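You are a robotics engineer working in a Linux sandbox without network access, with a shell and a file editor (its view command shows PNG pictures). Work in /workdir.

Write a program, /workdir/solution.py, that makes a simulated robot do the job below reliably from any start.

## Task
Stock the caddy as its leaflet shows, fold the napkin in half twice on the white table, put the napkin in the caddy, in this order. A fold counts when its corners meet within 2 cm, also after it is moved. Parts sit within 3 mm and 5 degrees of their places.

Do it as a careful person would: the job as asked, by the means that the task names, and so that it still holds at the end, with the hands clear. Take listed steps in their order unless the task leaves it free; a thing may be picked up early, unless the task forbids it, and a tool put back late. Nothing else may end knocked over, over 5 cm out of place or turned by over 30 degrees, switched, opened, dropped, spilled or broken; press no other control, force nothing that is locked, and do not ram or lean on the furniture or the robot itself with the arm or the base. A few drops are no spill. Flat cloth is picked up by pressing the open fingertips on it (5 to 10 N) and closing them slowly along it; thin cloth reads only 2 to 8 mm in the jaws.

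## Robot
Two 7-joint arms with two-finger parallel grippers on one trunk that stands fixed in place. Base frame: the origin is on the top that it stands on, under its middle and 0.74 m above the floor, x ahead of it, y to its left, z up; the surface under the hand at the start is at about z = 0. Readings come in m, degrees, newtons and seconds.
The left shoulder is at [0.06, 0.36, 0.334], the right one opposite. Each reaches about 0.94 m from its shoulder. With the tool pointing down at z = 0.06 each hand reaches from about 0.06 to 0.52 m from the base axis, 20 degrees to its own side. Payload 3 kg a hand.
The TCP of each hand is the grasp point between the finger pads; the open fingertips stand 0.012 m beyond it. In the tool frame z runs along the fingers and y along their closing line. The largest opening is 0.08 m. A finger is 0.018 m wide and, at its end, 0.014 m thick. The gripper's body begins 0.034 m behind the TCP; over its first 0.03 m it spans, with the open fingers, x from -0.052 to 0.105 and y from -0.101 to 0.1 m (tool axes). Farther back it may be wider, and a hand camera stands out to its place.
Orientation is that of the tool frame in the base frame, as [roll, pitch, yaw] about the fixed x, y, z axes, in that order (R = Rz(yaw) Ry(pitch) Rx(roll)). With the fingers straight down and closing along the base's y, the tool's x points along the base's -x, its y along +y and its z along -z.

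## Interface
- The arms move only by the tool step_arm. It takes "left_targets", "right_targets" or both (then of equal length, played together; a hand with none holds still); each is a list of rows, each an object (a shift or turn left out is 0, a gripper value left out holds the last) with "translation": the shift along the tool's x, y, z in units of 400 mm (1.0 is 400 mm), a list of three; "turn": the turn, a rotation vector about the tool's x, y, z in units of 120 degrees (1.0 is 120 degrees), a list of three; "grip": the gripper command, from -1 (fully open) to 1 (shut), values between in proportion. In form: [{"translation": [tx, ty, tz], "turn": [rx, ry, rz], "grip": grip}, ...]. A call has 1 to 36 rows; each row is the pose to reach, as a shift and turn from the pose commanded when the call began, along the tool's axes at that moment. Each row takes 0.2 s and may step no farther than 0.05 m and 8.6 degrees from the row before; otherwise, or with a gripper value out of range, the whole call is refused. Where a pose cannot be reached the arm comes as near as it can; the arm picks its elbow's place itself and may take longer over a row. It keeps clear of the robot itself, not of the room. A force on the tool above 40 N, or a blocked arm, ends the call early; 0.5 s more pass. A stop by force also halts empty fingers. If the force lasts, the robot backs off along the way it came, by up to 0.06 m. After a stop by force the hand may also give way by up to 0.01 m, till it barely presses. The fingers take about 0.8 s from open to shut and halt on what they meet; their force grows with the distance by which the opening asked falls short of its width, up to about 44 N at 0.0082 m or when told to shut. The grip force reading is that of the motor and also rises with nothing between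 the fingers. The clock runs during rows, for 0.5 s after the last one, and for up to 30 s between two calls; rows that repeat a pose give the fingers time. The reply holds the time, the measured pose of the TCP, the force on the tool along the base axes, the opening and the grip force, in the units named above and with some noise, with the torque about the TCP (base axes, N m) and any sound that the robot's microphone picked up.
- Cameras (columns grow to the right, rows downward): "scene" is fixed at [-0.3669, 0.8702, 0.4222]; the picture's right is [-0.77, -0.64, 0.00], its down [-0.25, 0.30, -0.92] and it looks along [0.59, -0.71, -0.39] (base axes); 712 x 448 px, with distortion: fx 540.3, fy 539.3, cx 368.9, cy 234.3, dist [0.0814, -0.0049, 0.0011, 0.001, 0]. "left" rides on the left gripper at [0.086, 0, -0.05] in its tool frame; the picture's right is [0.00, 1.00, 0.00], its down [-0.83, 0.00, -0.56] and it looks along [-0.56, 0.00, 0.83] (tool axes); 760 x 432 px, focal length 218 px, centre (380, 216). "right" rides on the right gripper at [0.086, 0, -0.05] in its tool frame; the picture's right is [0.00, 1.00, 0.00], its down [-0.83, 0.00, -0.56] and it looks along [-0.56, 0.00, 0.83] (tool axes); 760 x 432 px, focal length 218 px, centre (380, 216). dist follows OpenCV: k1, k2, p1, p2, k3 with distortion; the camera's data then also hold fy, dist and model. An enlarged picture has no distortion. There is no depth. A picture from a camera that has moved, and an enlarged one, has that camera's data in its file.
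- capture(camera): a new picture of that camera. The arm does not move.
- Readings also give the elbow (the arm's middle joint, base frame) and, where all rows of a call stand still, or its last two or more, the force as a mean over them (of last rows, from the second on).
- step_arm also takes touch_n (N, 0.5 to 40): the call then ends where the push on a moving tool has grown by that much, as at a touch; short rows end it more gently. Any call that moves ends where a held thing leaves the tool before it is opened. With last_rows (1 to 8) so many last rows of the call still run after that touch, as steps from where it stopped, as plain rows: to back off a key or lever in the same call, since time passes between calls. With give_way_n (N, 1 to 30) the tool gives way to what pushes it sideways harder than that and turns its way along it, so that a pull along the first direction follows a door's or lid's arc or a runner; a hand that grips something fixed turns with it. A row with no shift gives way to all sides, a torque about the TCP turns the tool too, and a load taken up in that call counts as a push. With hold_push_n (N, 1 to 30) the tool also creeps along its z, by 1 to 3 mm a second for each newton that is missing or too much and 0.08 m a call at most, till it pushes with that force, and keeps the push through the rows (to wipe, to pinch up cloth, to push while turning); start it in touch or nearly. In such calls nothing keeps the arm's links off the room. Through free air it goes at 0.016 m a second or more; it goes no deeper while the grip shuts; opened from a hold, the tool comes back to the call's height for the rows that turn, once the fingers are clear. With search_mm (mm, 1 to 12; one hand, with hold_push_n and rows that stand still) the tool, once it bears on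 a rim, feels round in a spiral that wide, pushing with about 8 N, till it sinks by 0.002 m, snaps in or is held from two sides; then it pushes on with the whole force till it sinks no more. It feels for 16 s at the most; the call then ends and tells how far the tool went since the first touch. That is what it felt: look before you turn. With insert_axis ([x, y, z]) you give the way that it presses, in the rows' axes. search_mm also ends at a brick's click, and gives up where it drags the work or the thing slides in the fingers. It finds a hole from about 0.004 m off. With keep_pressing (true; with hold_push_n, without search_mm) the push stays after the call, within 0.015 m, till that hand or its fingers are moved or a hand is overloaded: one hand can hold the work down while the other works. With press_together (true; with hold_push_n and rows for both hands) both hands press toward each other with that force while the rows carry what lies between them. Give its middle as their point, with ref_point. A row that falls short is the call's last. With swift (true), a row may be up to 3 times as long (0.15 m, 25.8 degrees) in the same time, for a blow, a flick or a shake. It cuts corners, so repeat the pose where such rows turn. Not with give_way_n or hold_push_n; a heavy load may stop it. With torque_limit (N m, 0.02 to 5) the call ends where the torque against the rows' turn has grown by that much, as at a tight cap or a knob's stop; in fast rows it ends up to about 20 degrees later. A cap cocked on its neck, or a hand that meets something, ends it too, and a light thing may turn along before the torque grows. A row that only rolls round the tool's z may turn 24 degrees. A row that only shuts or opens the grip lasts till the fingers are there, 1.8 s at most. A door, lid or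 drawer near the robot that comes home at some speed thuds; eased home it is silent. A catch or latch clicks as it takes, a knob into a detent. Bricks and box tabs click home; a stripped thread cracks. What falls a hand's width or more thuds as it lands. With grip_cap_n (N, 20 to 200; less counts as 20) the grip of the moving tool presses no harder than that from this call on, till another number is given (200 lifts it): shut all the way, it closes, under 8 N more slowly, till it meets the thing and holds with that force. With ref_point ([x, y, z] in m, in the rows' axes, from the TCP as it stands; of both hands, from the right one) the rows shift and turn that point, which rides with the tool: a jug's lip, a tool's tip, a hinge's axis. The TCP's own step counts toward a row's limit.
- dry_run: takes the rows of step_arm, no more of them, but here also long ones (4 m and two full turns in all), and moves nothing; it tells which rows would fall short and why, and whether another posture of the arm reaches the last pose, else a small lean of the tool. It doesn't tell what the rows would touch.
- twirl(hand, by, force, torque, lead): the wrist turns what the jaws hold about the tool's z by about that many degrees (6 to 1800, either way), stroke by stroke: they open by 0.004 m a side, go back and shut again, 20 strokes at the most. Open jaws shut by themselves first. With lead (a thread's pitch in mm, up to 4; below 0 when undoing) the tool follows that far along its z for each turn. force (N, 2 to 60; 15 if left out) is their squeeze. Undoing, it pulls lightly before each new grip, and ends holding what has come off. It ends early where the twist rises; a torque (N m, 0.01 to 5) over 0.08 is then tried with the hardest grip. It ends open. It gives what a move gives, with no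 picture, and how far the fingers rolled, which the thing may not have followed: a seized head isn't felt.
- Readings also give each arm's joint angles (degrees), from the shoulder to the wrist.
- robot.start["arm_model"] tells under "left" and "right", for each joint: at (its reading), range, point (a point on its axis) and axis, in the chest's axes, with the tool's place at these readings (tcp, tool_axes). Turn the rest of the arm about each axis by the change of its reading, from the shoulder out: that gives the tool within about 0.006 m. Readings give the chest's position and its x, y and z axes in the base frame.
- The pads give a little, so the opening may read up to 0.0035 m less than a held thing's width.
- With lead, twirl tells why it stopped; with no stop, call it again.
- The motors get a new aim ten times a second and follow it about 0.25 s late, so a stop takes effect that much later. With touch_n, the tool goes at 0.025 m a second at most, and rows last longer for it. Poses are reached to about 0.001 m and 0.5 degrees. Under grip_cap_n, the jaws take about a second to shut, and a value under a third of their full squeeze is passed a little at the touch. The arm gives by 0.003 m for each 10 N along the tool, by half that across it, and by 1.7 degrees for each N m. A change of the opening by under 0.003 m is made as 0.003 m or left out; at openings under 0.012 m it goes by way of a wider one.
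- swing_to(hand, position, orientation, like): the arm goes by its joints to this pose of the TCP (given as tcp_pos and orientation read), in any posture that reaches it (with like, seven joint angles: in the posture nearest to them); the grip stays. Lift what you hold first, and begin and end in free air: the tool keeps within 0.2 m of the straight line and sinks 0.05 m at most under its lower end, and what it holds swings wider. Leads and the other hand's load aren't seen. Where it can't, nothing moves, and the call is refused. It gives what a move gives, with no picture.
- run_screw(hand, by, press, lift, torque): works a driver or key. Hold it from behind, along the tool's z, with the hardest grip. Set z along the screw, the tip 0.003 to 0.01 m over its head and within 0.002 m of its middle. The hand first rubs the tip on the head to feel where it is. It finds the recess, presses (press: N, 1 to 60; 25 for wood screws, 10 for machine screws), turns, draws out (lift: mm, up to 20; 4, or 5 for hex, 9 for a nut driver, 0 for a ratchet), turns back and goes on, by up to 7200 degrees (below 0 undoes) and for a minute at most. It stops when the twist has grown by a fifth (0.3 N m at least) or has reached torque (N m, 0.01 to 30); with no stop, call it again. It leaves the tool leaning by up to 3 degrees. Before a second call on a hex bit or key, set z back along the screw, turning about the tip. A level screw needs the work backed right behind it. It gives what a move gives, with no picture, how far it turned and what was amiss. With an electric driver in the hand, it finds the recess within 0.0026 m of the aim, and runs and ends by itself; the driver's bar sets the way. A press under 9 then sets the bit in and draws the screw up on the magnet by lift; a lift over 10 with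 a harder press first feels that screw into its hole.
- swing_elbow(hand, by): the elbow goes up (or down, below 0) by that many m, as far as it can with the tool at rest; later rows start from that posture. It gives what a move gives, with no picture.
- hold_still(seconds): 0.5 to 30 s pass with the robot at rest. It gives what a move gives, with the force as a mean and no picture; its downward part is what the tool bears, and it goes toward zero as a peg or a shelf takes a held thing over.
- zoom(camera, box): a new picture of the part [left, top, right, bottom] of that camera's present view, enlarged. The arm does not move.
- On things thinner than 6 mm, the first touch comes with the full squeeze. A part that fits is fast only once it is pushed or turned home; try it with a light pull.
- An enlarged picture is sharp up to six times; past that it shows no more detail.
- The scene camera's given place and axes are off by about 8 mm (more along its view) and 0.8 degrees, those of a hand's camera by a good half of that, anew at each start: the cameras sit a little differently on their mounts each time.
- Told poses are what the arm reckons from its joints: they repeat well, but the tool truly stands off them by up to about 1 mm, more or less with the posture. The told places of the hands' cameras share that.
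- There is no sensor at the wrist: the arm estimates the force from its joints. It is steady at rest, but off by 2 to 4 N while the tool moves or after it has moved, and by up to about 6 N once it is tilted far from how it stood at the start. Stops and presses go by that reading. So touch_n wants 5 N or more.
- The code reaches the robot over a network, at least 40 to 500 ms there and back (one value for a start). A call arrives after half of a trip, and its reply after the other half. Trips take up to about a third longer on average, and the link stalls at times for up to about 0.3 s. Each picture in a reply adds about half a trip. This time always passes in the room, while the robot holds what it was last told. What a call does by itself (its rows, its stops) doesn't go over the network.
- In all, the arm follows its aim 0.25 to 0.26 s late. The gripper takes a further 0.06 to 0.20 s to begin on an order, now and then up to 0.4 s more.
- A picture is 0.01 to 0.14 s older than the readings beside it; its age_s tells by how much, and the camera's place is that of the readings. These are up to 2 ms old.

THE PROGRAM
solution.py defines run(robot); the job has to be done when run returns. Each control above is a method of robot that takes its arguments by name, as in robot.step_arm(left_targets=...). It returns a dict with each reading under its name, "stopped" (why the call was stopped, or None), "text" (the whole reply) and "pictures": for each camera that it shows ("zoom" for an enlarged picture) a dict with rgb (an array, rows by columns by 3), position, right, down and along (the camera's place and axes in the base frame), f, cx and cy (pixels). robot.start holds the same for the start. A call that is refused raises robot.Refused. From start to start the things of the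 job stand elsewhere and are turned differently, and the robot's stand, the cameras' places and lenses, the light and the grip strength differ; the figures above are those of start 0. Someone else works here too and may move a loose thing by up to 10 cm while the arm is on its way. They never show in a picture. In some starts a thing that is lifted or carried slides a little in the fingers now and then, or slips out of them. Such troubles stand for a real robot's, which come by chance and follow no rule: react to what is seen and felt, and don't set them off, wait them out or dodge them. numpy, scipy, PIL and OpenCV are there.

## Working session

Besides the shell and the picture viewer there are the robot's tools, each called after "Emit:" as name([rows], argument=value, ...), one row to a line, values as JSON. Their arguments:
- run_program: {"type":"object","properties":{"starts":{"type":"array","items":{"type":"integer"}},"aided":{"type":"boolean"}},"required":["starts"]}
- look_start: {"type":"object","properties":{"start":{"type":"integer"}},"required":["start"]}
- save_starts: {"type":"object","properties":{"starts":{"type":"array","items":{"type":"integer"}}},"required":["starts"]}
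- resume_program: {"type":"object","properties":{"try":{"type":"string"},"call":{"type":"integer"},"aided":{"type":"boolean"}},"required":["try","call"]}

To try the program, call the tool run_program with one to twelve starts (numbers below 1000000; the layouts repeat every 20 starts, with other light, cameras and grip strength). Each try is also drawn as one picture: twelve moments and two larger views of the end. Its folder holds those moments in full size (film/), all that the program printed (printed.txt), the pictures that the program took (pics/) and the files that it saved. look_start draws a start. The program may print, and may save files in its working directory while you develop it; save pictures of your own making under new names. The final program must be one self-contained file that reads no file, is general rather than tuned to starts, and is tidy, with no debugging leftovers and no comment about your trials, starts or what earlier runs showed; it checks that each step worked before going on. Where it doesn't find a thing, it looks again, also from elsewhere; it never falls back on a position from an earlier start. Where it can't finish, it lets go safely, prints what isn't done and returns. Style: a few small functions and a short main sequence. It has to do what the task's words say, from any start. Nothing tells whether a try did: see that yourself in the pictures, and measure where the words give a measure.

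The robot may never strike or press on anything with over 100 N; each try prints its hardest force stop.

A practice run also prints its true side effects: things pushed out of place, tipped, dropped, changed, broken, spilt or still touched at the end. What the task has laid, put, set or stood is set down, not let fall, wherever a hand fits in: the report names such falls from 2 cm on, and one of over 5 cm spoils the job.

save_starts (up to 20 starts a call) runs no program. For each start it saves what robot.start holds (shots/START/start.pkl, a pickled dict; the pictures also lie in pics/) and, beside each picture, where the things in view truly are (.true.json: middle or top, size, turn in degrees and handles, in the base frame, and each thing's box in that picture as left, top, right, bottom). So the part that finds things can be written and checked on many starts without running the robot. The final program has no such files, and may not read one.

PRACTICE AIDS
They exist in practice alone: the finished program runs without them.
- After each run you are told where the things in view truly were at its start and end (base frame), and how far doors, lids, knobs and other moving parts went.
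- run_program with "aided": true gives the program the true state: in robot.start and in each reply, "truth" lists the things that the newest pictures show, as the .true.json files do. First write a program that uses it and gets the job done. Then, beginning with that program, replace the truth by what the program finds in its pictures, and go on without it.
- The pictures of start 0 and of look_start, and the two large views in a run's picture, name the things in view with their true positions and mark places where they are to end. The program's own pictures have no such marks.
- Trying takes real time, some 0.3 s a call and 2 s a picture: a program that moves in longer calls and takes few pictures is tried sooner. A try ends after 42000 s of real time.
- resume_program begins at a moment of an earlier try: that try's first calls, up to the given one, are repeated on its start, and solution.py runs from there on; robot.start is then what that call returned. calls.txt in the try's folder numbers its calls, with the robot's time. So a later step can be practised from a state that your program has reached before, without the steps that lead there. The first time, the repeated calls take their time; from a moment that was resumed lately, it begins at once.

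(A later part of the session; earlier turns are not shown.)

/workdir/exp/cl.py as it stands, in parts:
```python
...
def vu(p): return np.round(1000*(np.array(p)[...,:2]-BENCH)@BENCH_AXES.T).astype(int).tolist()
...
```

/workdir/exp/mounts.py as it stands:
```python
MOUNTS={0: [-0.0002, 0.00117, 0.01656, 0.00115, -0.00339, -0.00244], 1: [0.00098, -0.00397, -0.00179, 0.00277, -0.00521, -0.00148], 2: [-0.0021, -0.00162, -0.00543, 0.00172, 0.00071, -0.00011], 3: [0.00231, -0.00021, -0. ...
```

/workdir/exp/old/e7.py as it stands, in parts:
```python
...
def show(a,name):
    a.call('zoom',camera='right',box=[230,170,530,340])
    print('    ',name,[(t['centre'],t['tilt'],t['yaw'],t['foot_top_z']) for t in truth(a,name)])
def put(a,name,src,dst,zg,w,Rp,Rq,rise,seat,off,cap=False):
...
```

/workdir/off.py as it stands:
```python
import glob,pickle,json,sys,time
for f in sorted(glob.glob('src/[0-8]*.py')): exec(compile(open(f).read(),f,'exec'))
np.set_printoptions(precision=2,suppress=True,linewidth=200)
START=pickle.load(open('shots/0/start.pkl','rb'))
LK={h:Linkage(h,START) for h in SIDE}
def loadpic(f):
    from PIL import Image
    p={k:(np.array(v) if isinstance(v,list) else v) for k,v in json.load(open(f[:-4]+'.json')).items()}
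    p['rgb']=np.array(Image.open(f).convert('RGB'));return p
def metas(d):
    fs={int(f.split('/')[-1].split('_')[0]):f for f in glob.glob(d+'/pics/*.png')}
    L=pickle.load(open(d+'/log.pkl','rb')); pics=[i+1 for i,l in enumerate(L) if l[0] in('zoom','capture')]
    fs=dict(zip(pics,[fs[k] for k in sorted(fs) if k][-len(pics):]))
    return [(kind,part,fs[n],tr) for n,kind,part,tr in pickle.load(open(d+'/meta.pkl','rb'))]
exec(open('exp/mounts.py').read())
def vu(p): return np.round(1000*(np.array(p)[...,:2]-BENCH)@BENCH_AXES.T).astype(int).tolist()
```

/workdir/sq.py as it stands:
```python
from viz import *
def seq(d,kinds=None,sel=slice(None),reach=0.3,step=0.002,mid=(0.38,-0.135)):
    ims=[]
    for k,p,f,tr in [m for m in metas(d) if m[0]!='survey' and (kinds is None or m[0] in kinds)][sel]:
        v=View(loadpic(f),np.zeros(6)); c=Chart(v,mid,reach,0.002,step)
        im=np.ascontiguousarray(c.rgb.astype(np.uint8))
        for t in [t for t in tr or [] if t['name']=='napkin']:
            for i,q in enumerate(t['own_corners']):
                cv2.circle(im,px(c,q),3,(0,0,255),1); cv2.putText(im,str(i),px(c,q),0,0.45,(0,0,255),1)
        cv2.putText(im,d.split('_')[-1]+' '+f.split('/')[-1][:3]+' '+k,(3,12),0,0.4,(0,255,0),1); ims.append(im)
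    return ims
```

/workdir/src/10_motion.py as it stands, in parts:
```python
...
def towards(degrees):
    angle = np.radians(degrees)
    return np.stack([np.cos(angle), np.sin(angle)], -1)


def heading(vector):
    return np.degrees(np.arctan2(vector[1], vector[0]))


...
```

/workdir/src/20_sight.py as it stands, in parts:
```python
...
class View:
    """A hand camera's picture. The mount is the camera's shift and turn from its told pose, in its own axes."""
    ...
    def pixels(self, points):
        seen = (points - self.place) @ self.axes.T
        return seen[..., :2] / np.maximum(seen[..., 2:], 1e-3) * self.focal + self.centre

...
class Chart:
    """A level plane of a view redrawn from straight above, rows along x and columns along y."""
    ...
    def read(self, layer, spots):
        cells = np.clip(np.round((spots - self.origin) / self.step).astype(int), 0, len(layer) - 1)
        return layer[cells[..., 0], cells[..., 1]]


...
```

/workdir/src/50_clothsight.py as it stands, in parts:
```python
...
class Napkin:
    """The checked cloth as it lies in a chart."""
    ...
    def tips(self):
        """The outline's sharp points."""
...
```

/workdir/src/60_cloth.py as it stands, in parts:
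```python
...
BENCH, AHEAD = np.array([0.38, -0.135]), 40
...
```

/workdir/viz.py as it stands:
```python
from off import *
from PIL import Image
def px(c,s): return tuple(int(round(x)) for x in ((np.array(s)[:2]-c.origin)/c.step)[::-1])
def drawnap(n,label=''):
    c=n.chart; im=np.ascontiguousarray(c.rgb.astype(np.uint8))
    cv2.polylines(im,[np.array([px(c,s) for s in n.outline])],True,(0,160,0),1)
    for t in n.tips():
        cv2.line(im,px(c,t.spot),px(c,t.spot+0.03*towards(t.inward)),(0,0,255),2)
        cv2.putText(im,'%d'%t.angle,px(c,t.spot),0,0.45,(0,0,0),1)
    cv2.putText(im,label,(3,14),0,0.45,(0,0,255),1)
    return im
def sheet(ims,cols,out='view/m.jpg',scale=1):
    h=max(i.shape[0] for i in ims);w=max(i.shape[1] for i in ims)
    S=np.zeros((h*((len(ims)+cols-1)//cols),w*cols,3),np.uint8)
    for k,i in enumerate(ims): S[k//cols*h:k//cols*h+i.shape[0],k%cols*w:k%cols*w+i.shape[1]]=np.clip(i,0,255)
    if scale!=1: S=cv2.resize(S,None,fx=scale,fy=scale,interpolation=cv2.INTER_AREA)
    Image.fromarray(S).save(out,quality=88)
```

View /workdir/view/m.jpg

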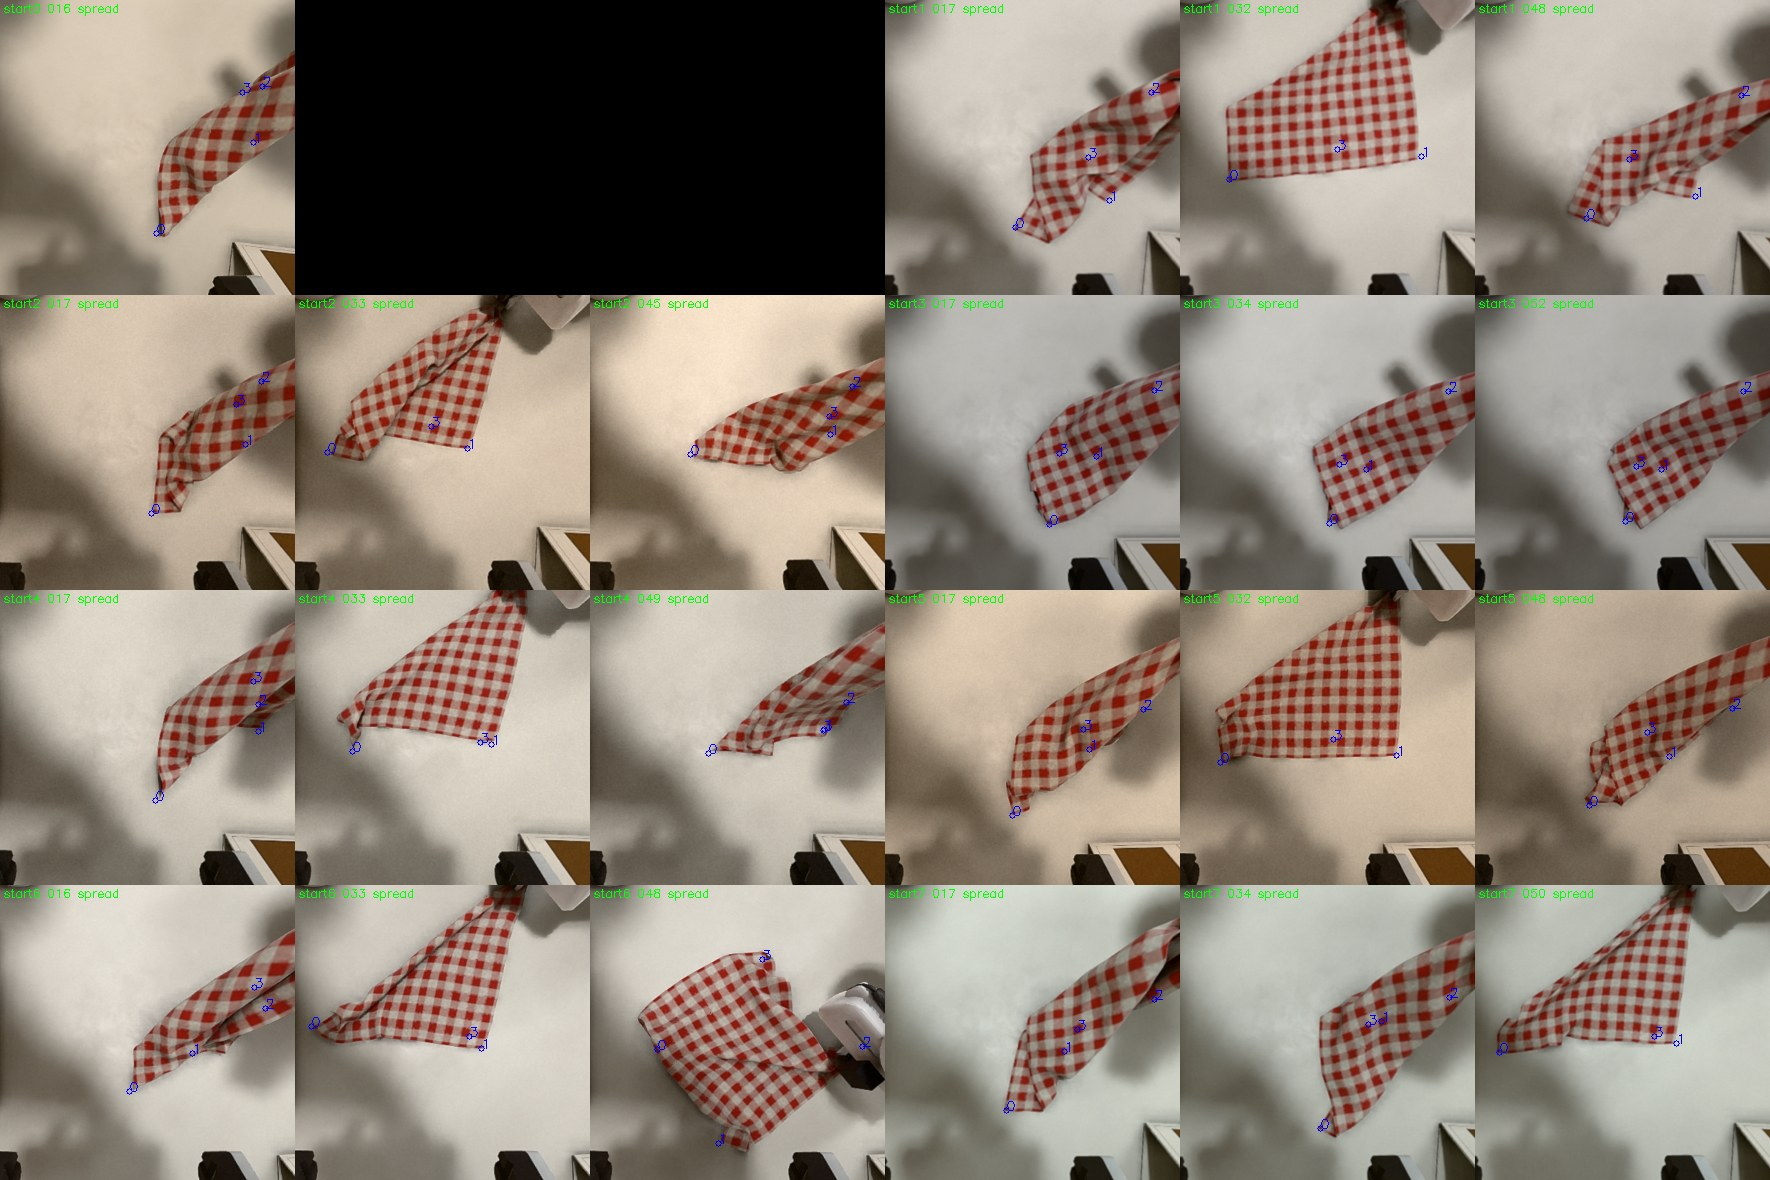

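```bash
cd /workdir
cat > /tmp/a.py <<'E'
from sq import *
d='runs/019_start2'
ims=[]
for k,p,f,tr in metas(d):
    if k in('pinch1','pinch2','hang','laid'):
        ims.append(cv2.resize(loadpic(f)['rgb'],(580,330)))
        print(k,[(vu(t['own_corners']),t['top_z']) for t in tr if t['name']=='napkin'])
    if k in('fold1','fold2'):
        ims+=seq(d,[k],reach=0.22,step=0.001,mid=(0.44,-0.1))
        print(k,[(vu(t['own_corners']),t['top_z']) for t in tr if t['name']=='napkin'])
sheet(ims,3)
E
rm -f view/m.jpg; python3 - < /tmp/a.py
```

```text
pinch1 [([[-84, -196], [-62, 128], [199, 146], [172, -151]], 0.019)]
fold1 [([[-12, -191], [8, 131], [-4, 149], [-10, -182]], 0.016)]
pinch2 [([[-18, -163], [6, 102], [-7, 124], [-15, -157]], 0.026)]
hang [([[-18, -153], [10, -128], [37, 93], [-15, -189]], 0.175)]
laid [([[-28, -106], [26, -75], [40, 110], [2, -180]], 0.046)]
fold2 [([[-28, -108], [25, -76], [40, 110], [2, -180]], 0.047)]
```

View /workdir/view/m.jpg

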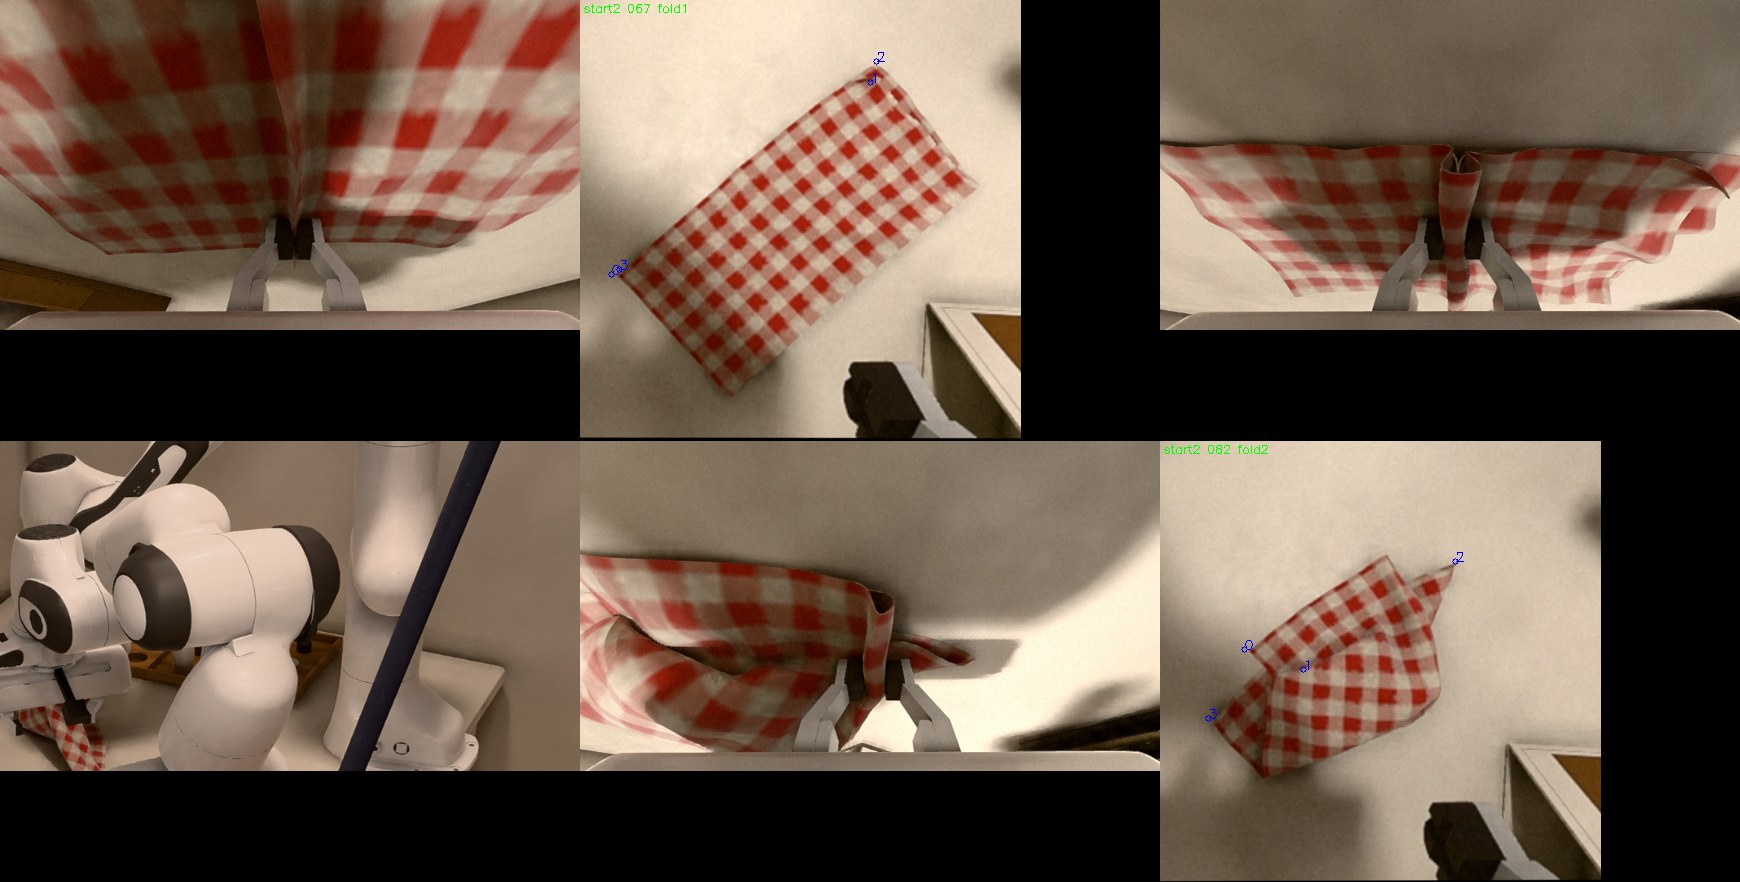

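```bash
cd /workdir; cat > /tmp/a.py <<'E'
import pickle,glob,numpy as np
STD=('time_s','left_','right_','chest','left j','right j')
for d in sorted(glob.glob('runs/01[389]*')):
    L=pickle.load(open(d+'/log.pkl','rb'))
    for i,(n,kw,r) in enumerate(L):
        if 'hold_push_n' in kw:
            h='left' if 'left_targets' in kw else 'right'
            g=r[h+'_finger_gap']
            if g>0.0045 or r['stopped']:
                print(d[5:],i+1,h,len(kw[h+'_targets']),'gap',g,'F',r[h+'_grasp_force'],'z',r[h+'_tcp_pos'][2],'next',[L[j][2][h+'_finger_gap'] for j in range(i+1,min(i+5,len(L)))],str(r['stopped'])[:60])
E
python3 - < /tmp/a.py; cat > /tmp/a.py <<'E'
from sq import *
d='runs/019_start2'
ims=[]
for k,p,f,tr in metas(d):
    if k in('pinch2','laid'):
        ims.append(cv2.resize(loadpic(f)['rgb'][170:420,290:490],None,fx=3,fy=3,interpolation=cv2.INTER_CUBIC))
sheet(ims,3)
E
rm -f view/m.jpg; python3 - < /tmp/a.py
```

```text
018_start3 15 right 19 gap 0.0117 F 39.1 z 0.0159 next [0.0403, 0.0403, 0.08, 0.08] None
018_start3 27 right 19 gap 0.0106 F 42.0 z 0.0137 next [0.0405, 0.0405, 0.08, 0.08] None
018_start3 39 right 19 gap 0.0078 F 0.0 z 0.0157 next [0.0032, 0.0032, 0.0032, 0.0032] stopped in row 17 (right hand): the held thing left the tool
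018_start4 49 right 18 gap 0.004 F 0.1 z 0.014 next [0.0, 0.0399, 0.0399, 0.08] stopped in row 17 (right hand): the held thing left the tool
018_start6 15 right 19 gap 0.0078 F 0.1 z 0.0148 next [0.0022, 0.0021, 0.0021, 0.0021] stopped in row 17 (right hand): the held thing left the tool
019_start0 37 right 19 gap 0.004 F 0.0 z 0.0152 next [0.0, 0.04, 0.04, 0.0799] stopped in row 18 (right hand): the held thing left the tool
019_start2 51 right 25 gap 0.013 F 19.0 z 0.0139 next [0.013, 0.013, 0.013, 0.013] None
019_start3 35 right 19 gap 0.012 F 27.3 z 0.0149 next [0.012, 0.0067, 0.0067, 0.0398] None
019_start5 27 right 19 gap 0.0065 F 0.0 z 0.0153 next [0.0, 0.04, 0.04, 0.0799] stopped in row 17 (right hand): the held thing left the tool
```

View /workdir/view/m.jpg

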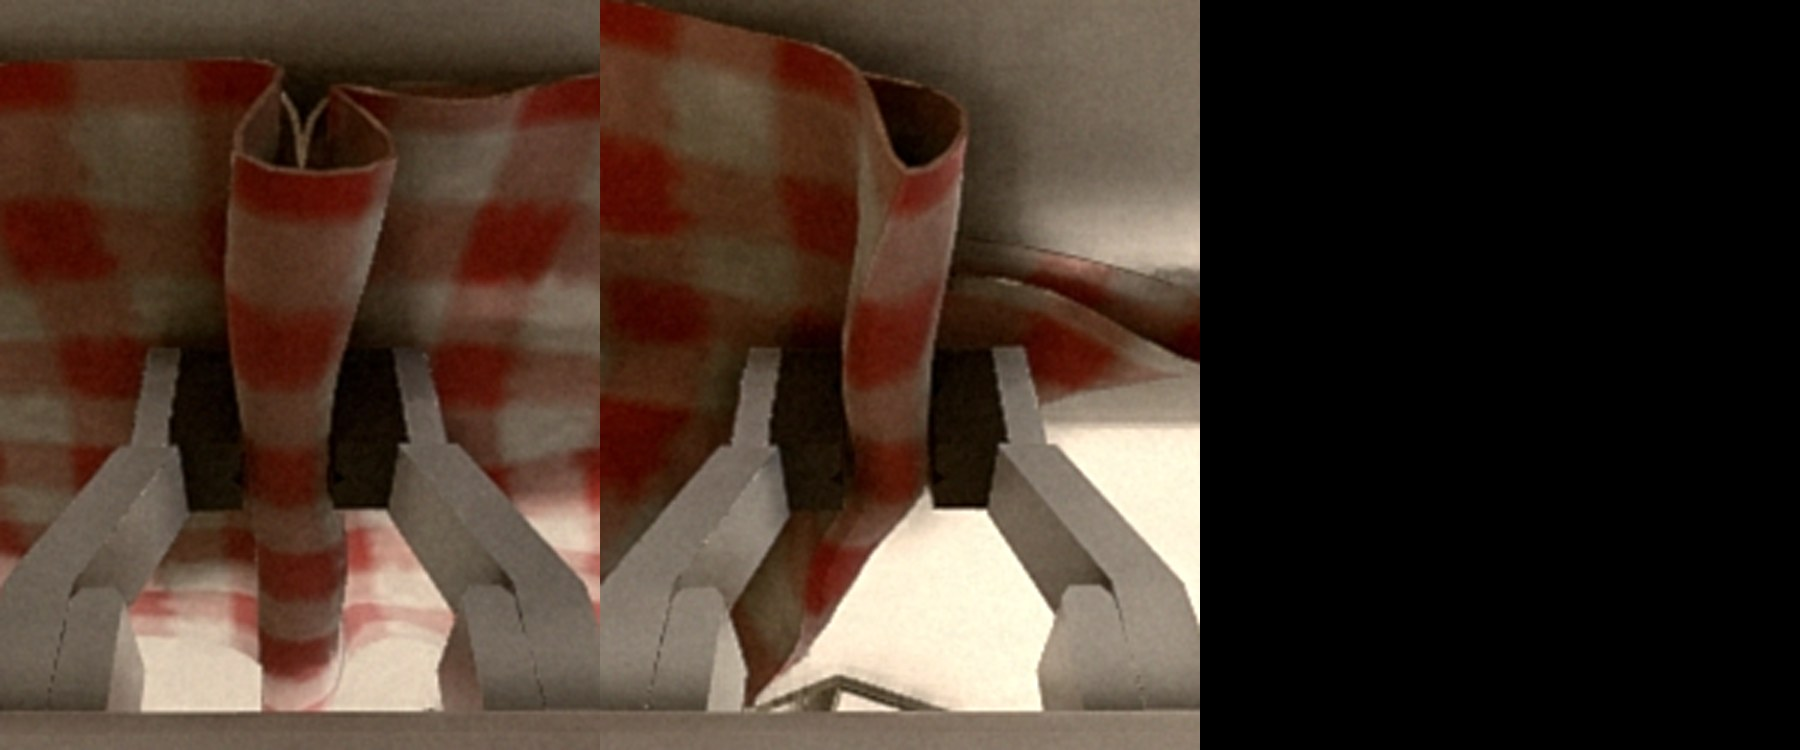

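```bash
cd /workdir
grep -n "def main" -A22 runs/016_start0/solution.py | cut -c1-220; cat > /tmp/a.py <<'E'
from sq import *
ims=[]
for s in range(4):
    q=seq(f'runs/016_start{s}',sel=slice(1,7),reach=0.25,step=0.0018)
    ims+=q+[np.zeros((10,10,3))]*(6-len(q))
sheet(ims,6)
E
rm -f view/m.jpg; python3 - < /tmp/a.py
```

```text
770:def main(a):
771-    s=which(a)
772-    a.swing('left',PARK['left'])
773-    if s is None:
774-        a.swing('right',Pose(0.46,-0.42,0.3,0,30))
775-        stock_caddy(a); return
776-    a.swing('right',LOOK)
777-    n=see(a); note(a,'heap'); c=nap(a)
778-    t=min(n.tips(),key=lambda t:length(t.spot-c[2,:2])); print(n.tips())
779-    B=s>=5
780-    g=Pose(*(c[2,:2]+(0.045 if B else 0.04)*towards(t.inward)),0,t.inward+90*B)
781-    a.swing('right',Pose(0.5,-0.45,0.27,0))
782-    print('nip',nip(a,{'left':g},0.045,hi=0.12),a.gap('left'),t.inward)
783-    far,near=P(.51,-.22),P(.235,.065);d=(near-far)/length(near-far)
784-    Y=[-226,-181,-136,-91,-46,-1,44]
785-    for k in range(5):
786-        yaw=Y[(s+k*(1 if B else 2))%7]
787-        a.move('left',a.pose('left').height(0.12),Pose(*(far+0.04*d),0.48,yaw).leaning(130,25))
788-        a.move('left',Pose(*far,0.43,yaw).leaning(130,25),Pose(*(near-0.05*d),0.07,yaw),Pose(*near,0.05,yaw),speed=0.15)
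789-        a.swing('right',Pose(0.52,-0.2,0.25,0,30))
790-        n=see(a,(180,40,620,290)); note(a,'cone',yaw); print('yaw',yaw,a.gap('left'),end=''); c=nap(a)
791-        a.swing('right',Pose(0.5,-0.45,0.27,0))
```

View /workdir/view/m.jpg

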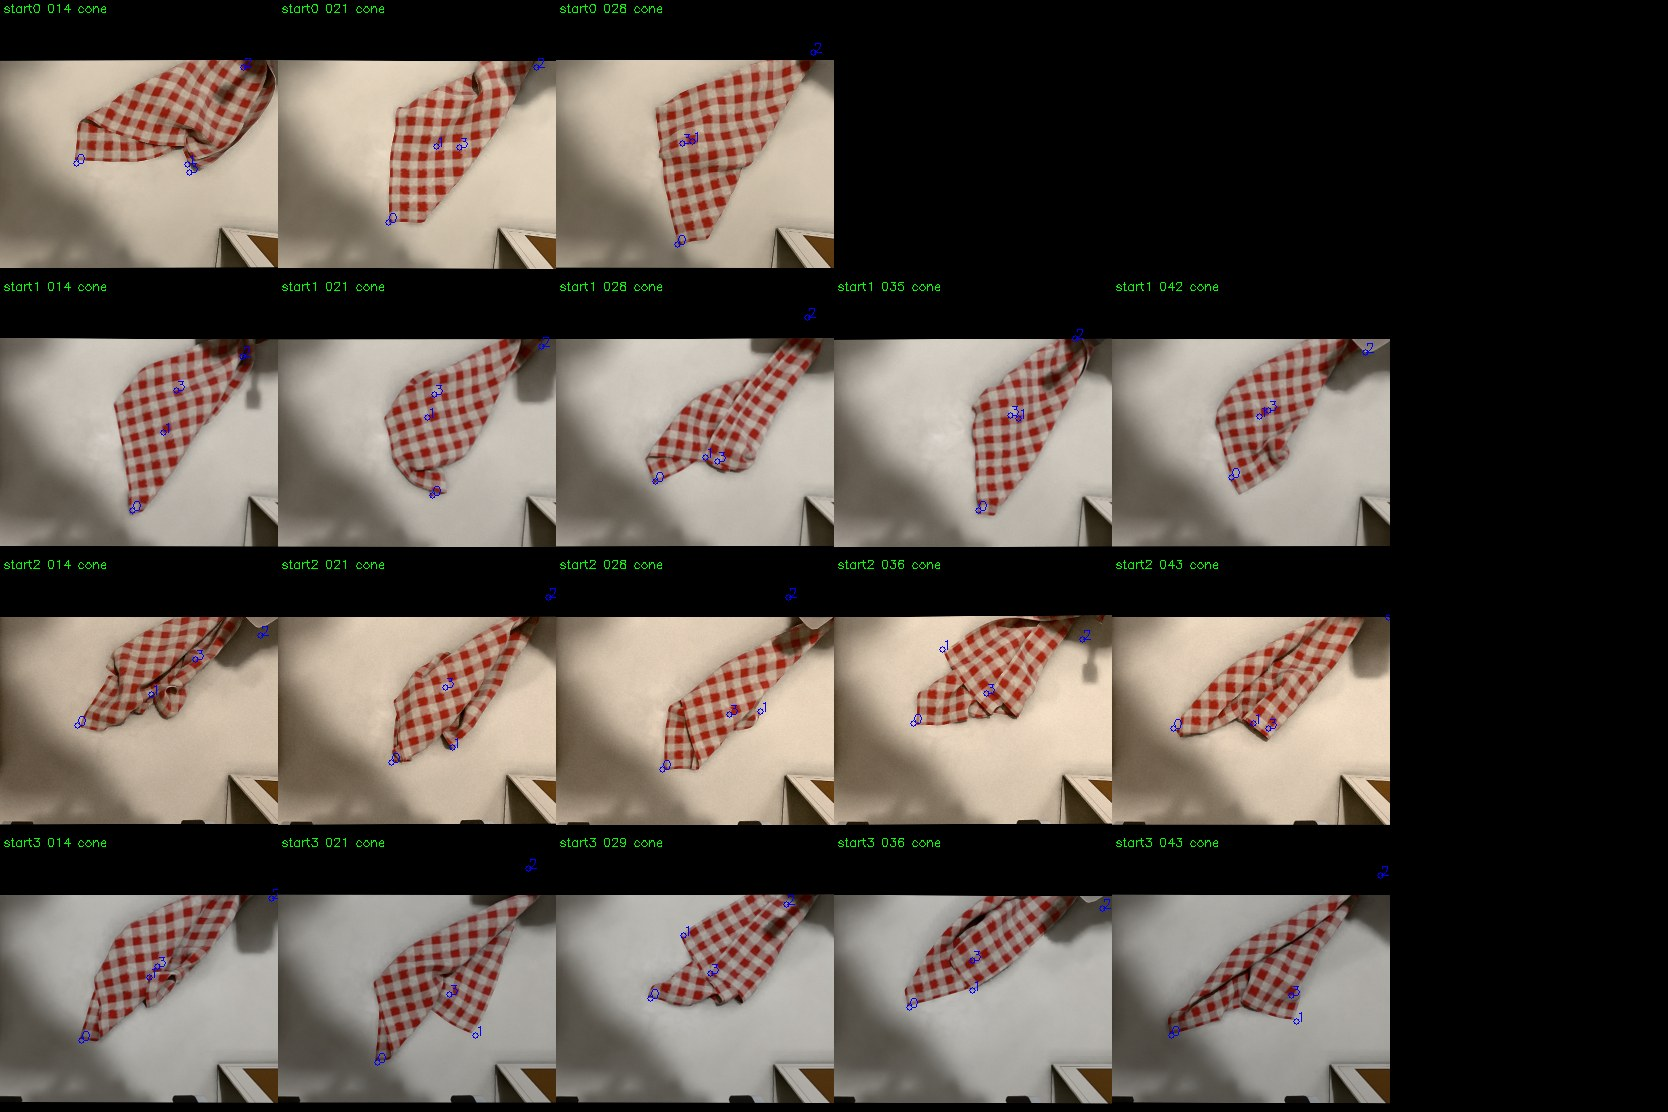

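```bash
cd /workdir && cat > /tmp/a.py <<'E'
import pickle,glob,numpy as np,os
STD=('time_s','left_','right_','chest','left j','right j')
k=0
for d in sorted(glob.glob('runs/0*')):
    if not os.path.exists(d+'/log.pkl'): continue
    L=pickle.load(open(d+'/log.pkl','rb'))
    for i,e in enumerate(L):
        n,kw,r=e[:3]
        if 'hold_push_n' in kw and 'left_targets' in kw and 'right_targets' in kw and k<4:
            k+=1;print(d,i,[r[h+x] for h in('left','right') for x in('_tcp_pos','_ft_force','_finger_gap')],' | '.join(l for l in r['text'].split('\n') if not l.startswith(STD))[:300])
E
python3 - < /tmp/a.py; grep -il "refus" runs/00*/printed.txt runs/01[0-3]*/printed.txt | head; grep -ih "refus" runs/00*/printed.txt runs/01[0-3]*/printed.txt | cut -c1-250 | sort | uniq -c | head; grep "T spread" runs/019_start2/printed.txt | tail -1; grep -h "napkin\|  T " runs/013*/printed.txt | cut -c1-200 | head -20; cat dry.py
```

```text
runs/012_start3 4 [[0.3178, -0.0518, 0.0145], [0.8, -1.7, 2.0], 0.0046, [0.5083, -0.2553, 0.0138], [-0.3, -0.4, 1.7], 0.0041] stopped in row 18 (right hand): the held thing left the tool; the commanded pose is now the measured one
runs/013_start3 4 [[0.3177, -0.0517, 0.0142], [1.5, -1.2, 8.7], 0.0021, [0.5081, -0.2555, 0.0136], [0.1, -0.2, 7.8], 0.0021] 
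runs/002_start4/printed.txt
runs/007_start4/printed.txt
runs/009_start11/printed.txt
runs/009_start2/printed.txt
runs/009_start3/printed.txt
runs/009_start4/printed.txt
runs/009_start6/printed.txt
      5     raise Trouble(f"{name} was refused: {refusal}") from None
      5 <run_path>.Trouble: swing_to was refused: it found no way there; nothing moved
      1 Refused: row 1 steps farther than a row can; nothing moved
      1 ['Refused', 'start']
   T spread [[-104, -189], [-85, 129], [176, 142], [171, -148]] z [ 1 14 31  1] open 0.88 top 0.031
   napkin vu [[-133, -197], [177, -160], [166, 156], [-150, 134]] z [0.011 0.001 0.006 0.001] open 0.92 top 0.023 {}
   napkin vu [[-116, -197], [173, -167], [150, 163], [-133, 135]] z [0.012 0.001 0.004 0.001] open 0.86 top 0.021 {}
   napkin vu [[-37, -190], [-37, -179], [-50, 153], [-50, 143]] z [0.011 0.001 0.001 0.001] open 0.51 top 0.015 {}
   napkin vu [[-35, -173], [-37, -165], [-43, 132], [-38, 114]] z [0.012 0.001 0.001 0.004] open 0.43 top 0.026 {}
   napkin vu [[-50, -53], [-35, -40], [-37, -20], [-15, -23]] z [0.017 0.013 0.009 0.017] open 0.08 top 0.182 {}
   napkin vu [[-49, -111], [-37, -109], [-39, -108], [-21, -89]] z [0.009 0.001 0.001 0.001] open 0.25 top 0.035 {}
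from off import *
import off
class Fake(Arms):
    def __init__(s): s.links=LK; s.now={}; s.P={}
    def pose(s,h): return s.P[h]
    def gap(s,h): return 0.002
    def swing(s,h,p): p=LK[h].unwound(p); s.P[h]=p; s.now[h+'_joint angles']=LK[h].easy_posture(p)
    def travel(s,routes,speed=0.2,gap=None,**o):
        lines=[[s.P[h],*map(LK[h].unwound,r)] for h,r in routes.items()]
        T=dict(zip(routes,between(lines,speed)))
        if 'touch_n' in o and len(T)==2:
            k=1+sum(length(l.spot-r.spot)<s.taut for l,r in zip(T['left'],T['right'])); T={h:t[:k] for h,t in T.items()}
        for h,t in T.items():
            q=s.now[h+'_joint angles']; ok=LK[h].follows(q,t); m=99;e=-9
            for p in t:
                q=LK[h].solve(q,p); lo,hi=LK[h].model['range'].T; m=min(m,*(q-lo),*(hi-q)); e=max(e,SIDE[h]*(LK[h].forward(q)[3][3][1]-LK[h].shoulder[1]))
            s.now[h+'_joint angles']=q; s.P[h]=t[-1]; print(f"{h[0]}{'' if ok else '!!'}{m:.0f}/{e*100:.0f}",end=' ')
        return {'stopped':None}
if __name__=='__main__':
 for off.CONE_YAW in(-50,-140):
  for y0,y1 in((-200,85),(-110,-5)):
    a=Fake(); a.swing('left',Pose(*bench(.05,-.07),0.014,y0)); draw_out(a); print('|',end='')
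    a.swing('right',Pose(*bench(.04,-.08),0.014,y1)); a.taut=0.42; lay_taut(a,0.17,-0.07,0.03); print('|',end='')
    a.swing('right',Pose(*bench(.08,-.02),0.014,-5)); a.taut=0.31; lay_taut(a,-0.15,0.165,-0.015); print()
```

```bash
cd /workdir
cat > /tmp/a.py <<'E'
from sq import *
for s in range(20):
    for f in glob.glob(f'shots/{s}/pics/*scene.true.json'):
        T=json.load(open(f)); T=T if isinstance(T,list) else T.get('things',T)
        t=[t for t in T if t['name']=='leaflet'][0]
        if s==0: print(t)
        c=np.array(t.get('centre',t.get('middle')))[:2]; sz=np.array(t['size'])[:2]; a=t.get('turn',t.get('turn_deg',0))
        P=np.array([c+(np.array(k)*sz/2)@towards(np.array([a,a+90])) for k in((1,1),(1,-1),(-1,-1),(-1,1))])
        P=P[np.argsort(P[:,0])[:2]]; print(s,np.round(P[np.argsort(P[:,1])],3).tolist(),vu(P[np.argsort(P[:,1])][0]),end='; ')
d='runs/019_start2'
k,p,f,tr=[m for m in metas(d) if m[0]=='spread'][3]
v=View(loadpic(f),np.array(MOUNTS[2])); c=Chart(v,BENCH,0.3,0.002); n=Napkin(c)
q=np.array([t for t in tr if t['name']=='napkin'][0]['own_corners'])
print();print(vu(q),[(vu(t.spot),round(t.merit,2)) for t in n.tips()])
a=heading(q[3]-q[0]); print(a,heading(q[1]-q[0]))
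g=q[0,:2]+np.dstack(np.indices((760,760))*0.0005-0.02)@towards(np.array([AHEAD,AHEAD+90]))
im=cv2.remap(v.rgb,v.pixels(np.dstack([g,np.full((760,760),0.001)])).astype(np.float32),None,cv2.INTER_LINEAR).astype(np.uint8).copy()
for k in (40,370,700):
    cv2.line(im,(k,0),(k,759),(0,255,0),1);cv2.line(im,(0,k),(759,k),(0,255,0),1)
sheet([im],1)
E
rm -f view/m.jpg; python3 - < /tmp/a.py
```

```text
{'name': 'leaflet', 'centre': [0.659, 0.196, 0.133], 'size': [0.42, 0.193, 0.265], 'yaw': -97.0, 'tilt': 0, 'foot_top_z': [0.0, 0.265], 'box': [77, 78, 308, 245]}
0 [[0.449, 0.1], [0.449, 0.292]] [204, 135]; 1 [[0.422, 0.172], [0.422, 0.365]] [229, 208]; 2 [[0.422, 0.132], [0.422, 0.324]] [203, 177]; 3 [[0.433, 0.126], [0.433, 0.318]] [208, 165]; 4 [[0.439, 0.1], [0.439, 0.294]] [197, 142]; 5 [[0.441, 0.076], [0.441, 0.269]] [183, 123]; 6 [[0.46, 0.198], [0.46, 0.391]] [276, 204]; 7 [[0.429, 0.166], [0.429, 0.36]] [231, 199]; 8 [[0.45, 0.09], [0.45, 0.282]] [198, 127]; 9 [[0.416, 0.184], [0.416, 0.377]] [232, 221]; Traceback (most recent call last):
  File "<stdin>", line 5, in <module>
IndexError: list index out of range
```

View /workdir/view/m.jpg

```text
The path /workdir/view/m.jpg does not exist. Please provide a valid path.
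```

```bash
cd /workdir; python3 - <<'E'
s=open('/tmp/a.py').read()
s=s.replace("t=[t for t in T if t['name']=='leaflet'][0]","t=([t for t in T if t['name']=='leaflet']+[None])[0]\n        if not t: continue").replace("t.get('turn',t.get('turn_deg',0))","t['yaw']").replace("        if s==0: print(t)\n","")
open('/tmp/a.py','w').write(s)
E
rm -f view/m.jpg; python3 - < /tmp/a.py
```

```text
0 [[0.538, -0.001], [0.589, 0.416]] [207, 2]; 1 [[0.518, 0.067], [0.554, 0.486]] [235, 66]; 2 [[0.521, 0.025], [0.55, 0.444]] [211, 32]; 3 [[0.546, 0.012], [0.546, 0.432]] [222, 6]; 4 [[0.545, -0.01], [0.56, 0.41]] [207, -10]; 5 [[0.558, -0.039], [0.551, 0.381]] [198, -41]; 6 [[0.585, 0.08], [0.563, 0.5]] [295, 33]; 7 [[0.532, 0.058], [0.554, 0.478]] [240, 51]; 8 [[0.571, -0.027], [0.556, 0.393]] [215, -40]; 9 [[0.533, 0.068], [0.526, 0.488]] [248, 57]; 11 [[0.515, 0.048], [0.595, 0.461]] [221, 53]; 12 [[0.518, -0.026], [0.54, 0.394]] [176, -5]; 13 [[0.589, -0.024], [0.56, 0.395]] [232, -50]; 14 [[0.533, 0.036], [0.562, 0.455]] [227, 33]; 15 [[0.584, 0.028], [0.569, 0.448]] [261, -6]; 16 [[0.532, 0.093], [0.561, 0.512]] [263, 77]; 17 [[0.586, 0.031], [0.571, 0.451]] [264, -5]; 18 [[0.534, 0.032], [0.556, 0.452]] [225, 29]; 19 [[0.529, 0.059], [0.588, 0.475]] [239, 53]; 
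[[-104, -189], [-85, 129], [176, 142], [171, -148]] [([188, 161], np.float64(0.37)), ([-101, -189], np.float64(0.36)), ([176, -183], np.float64(0.15)), ([-90, 134], np.float64(0.22)), ([203, -139], np.float64(-0.18))]
48.50353164478445 126.58234282298686
```

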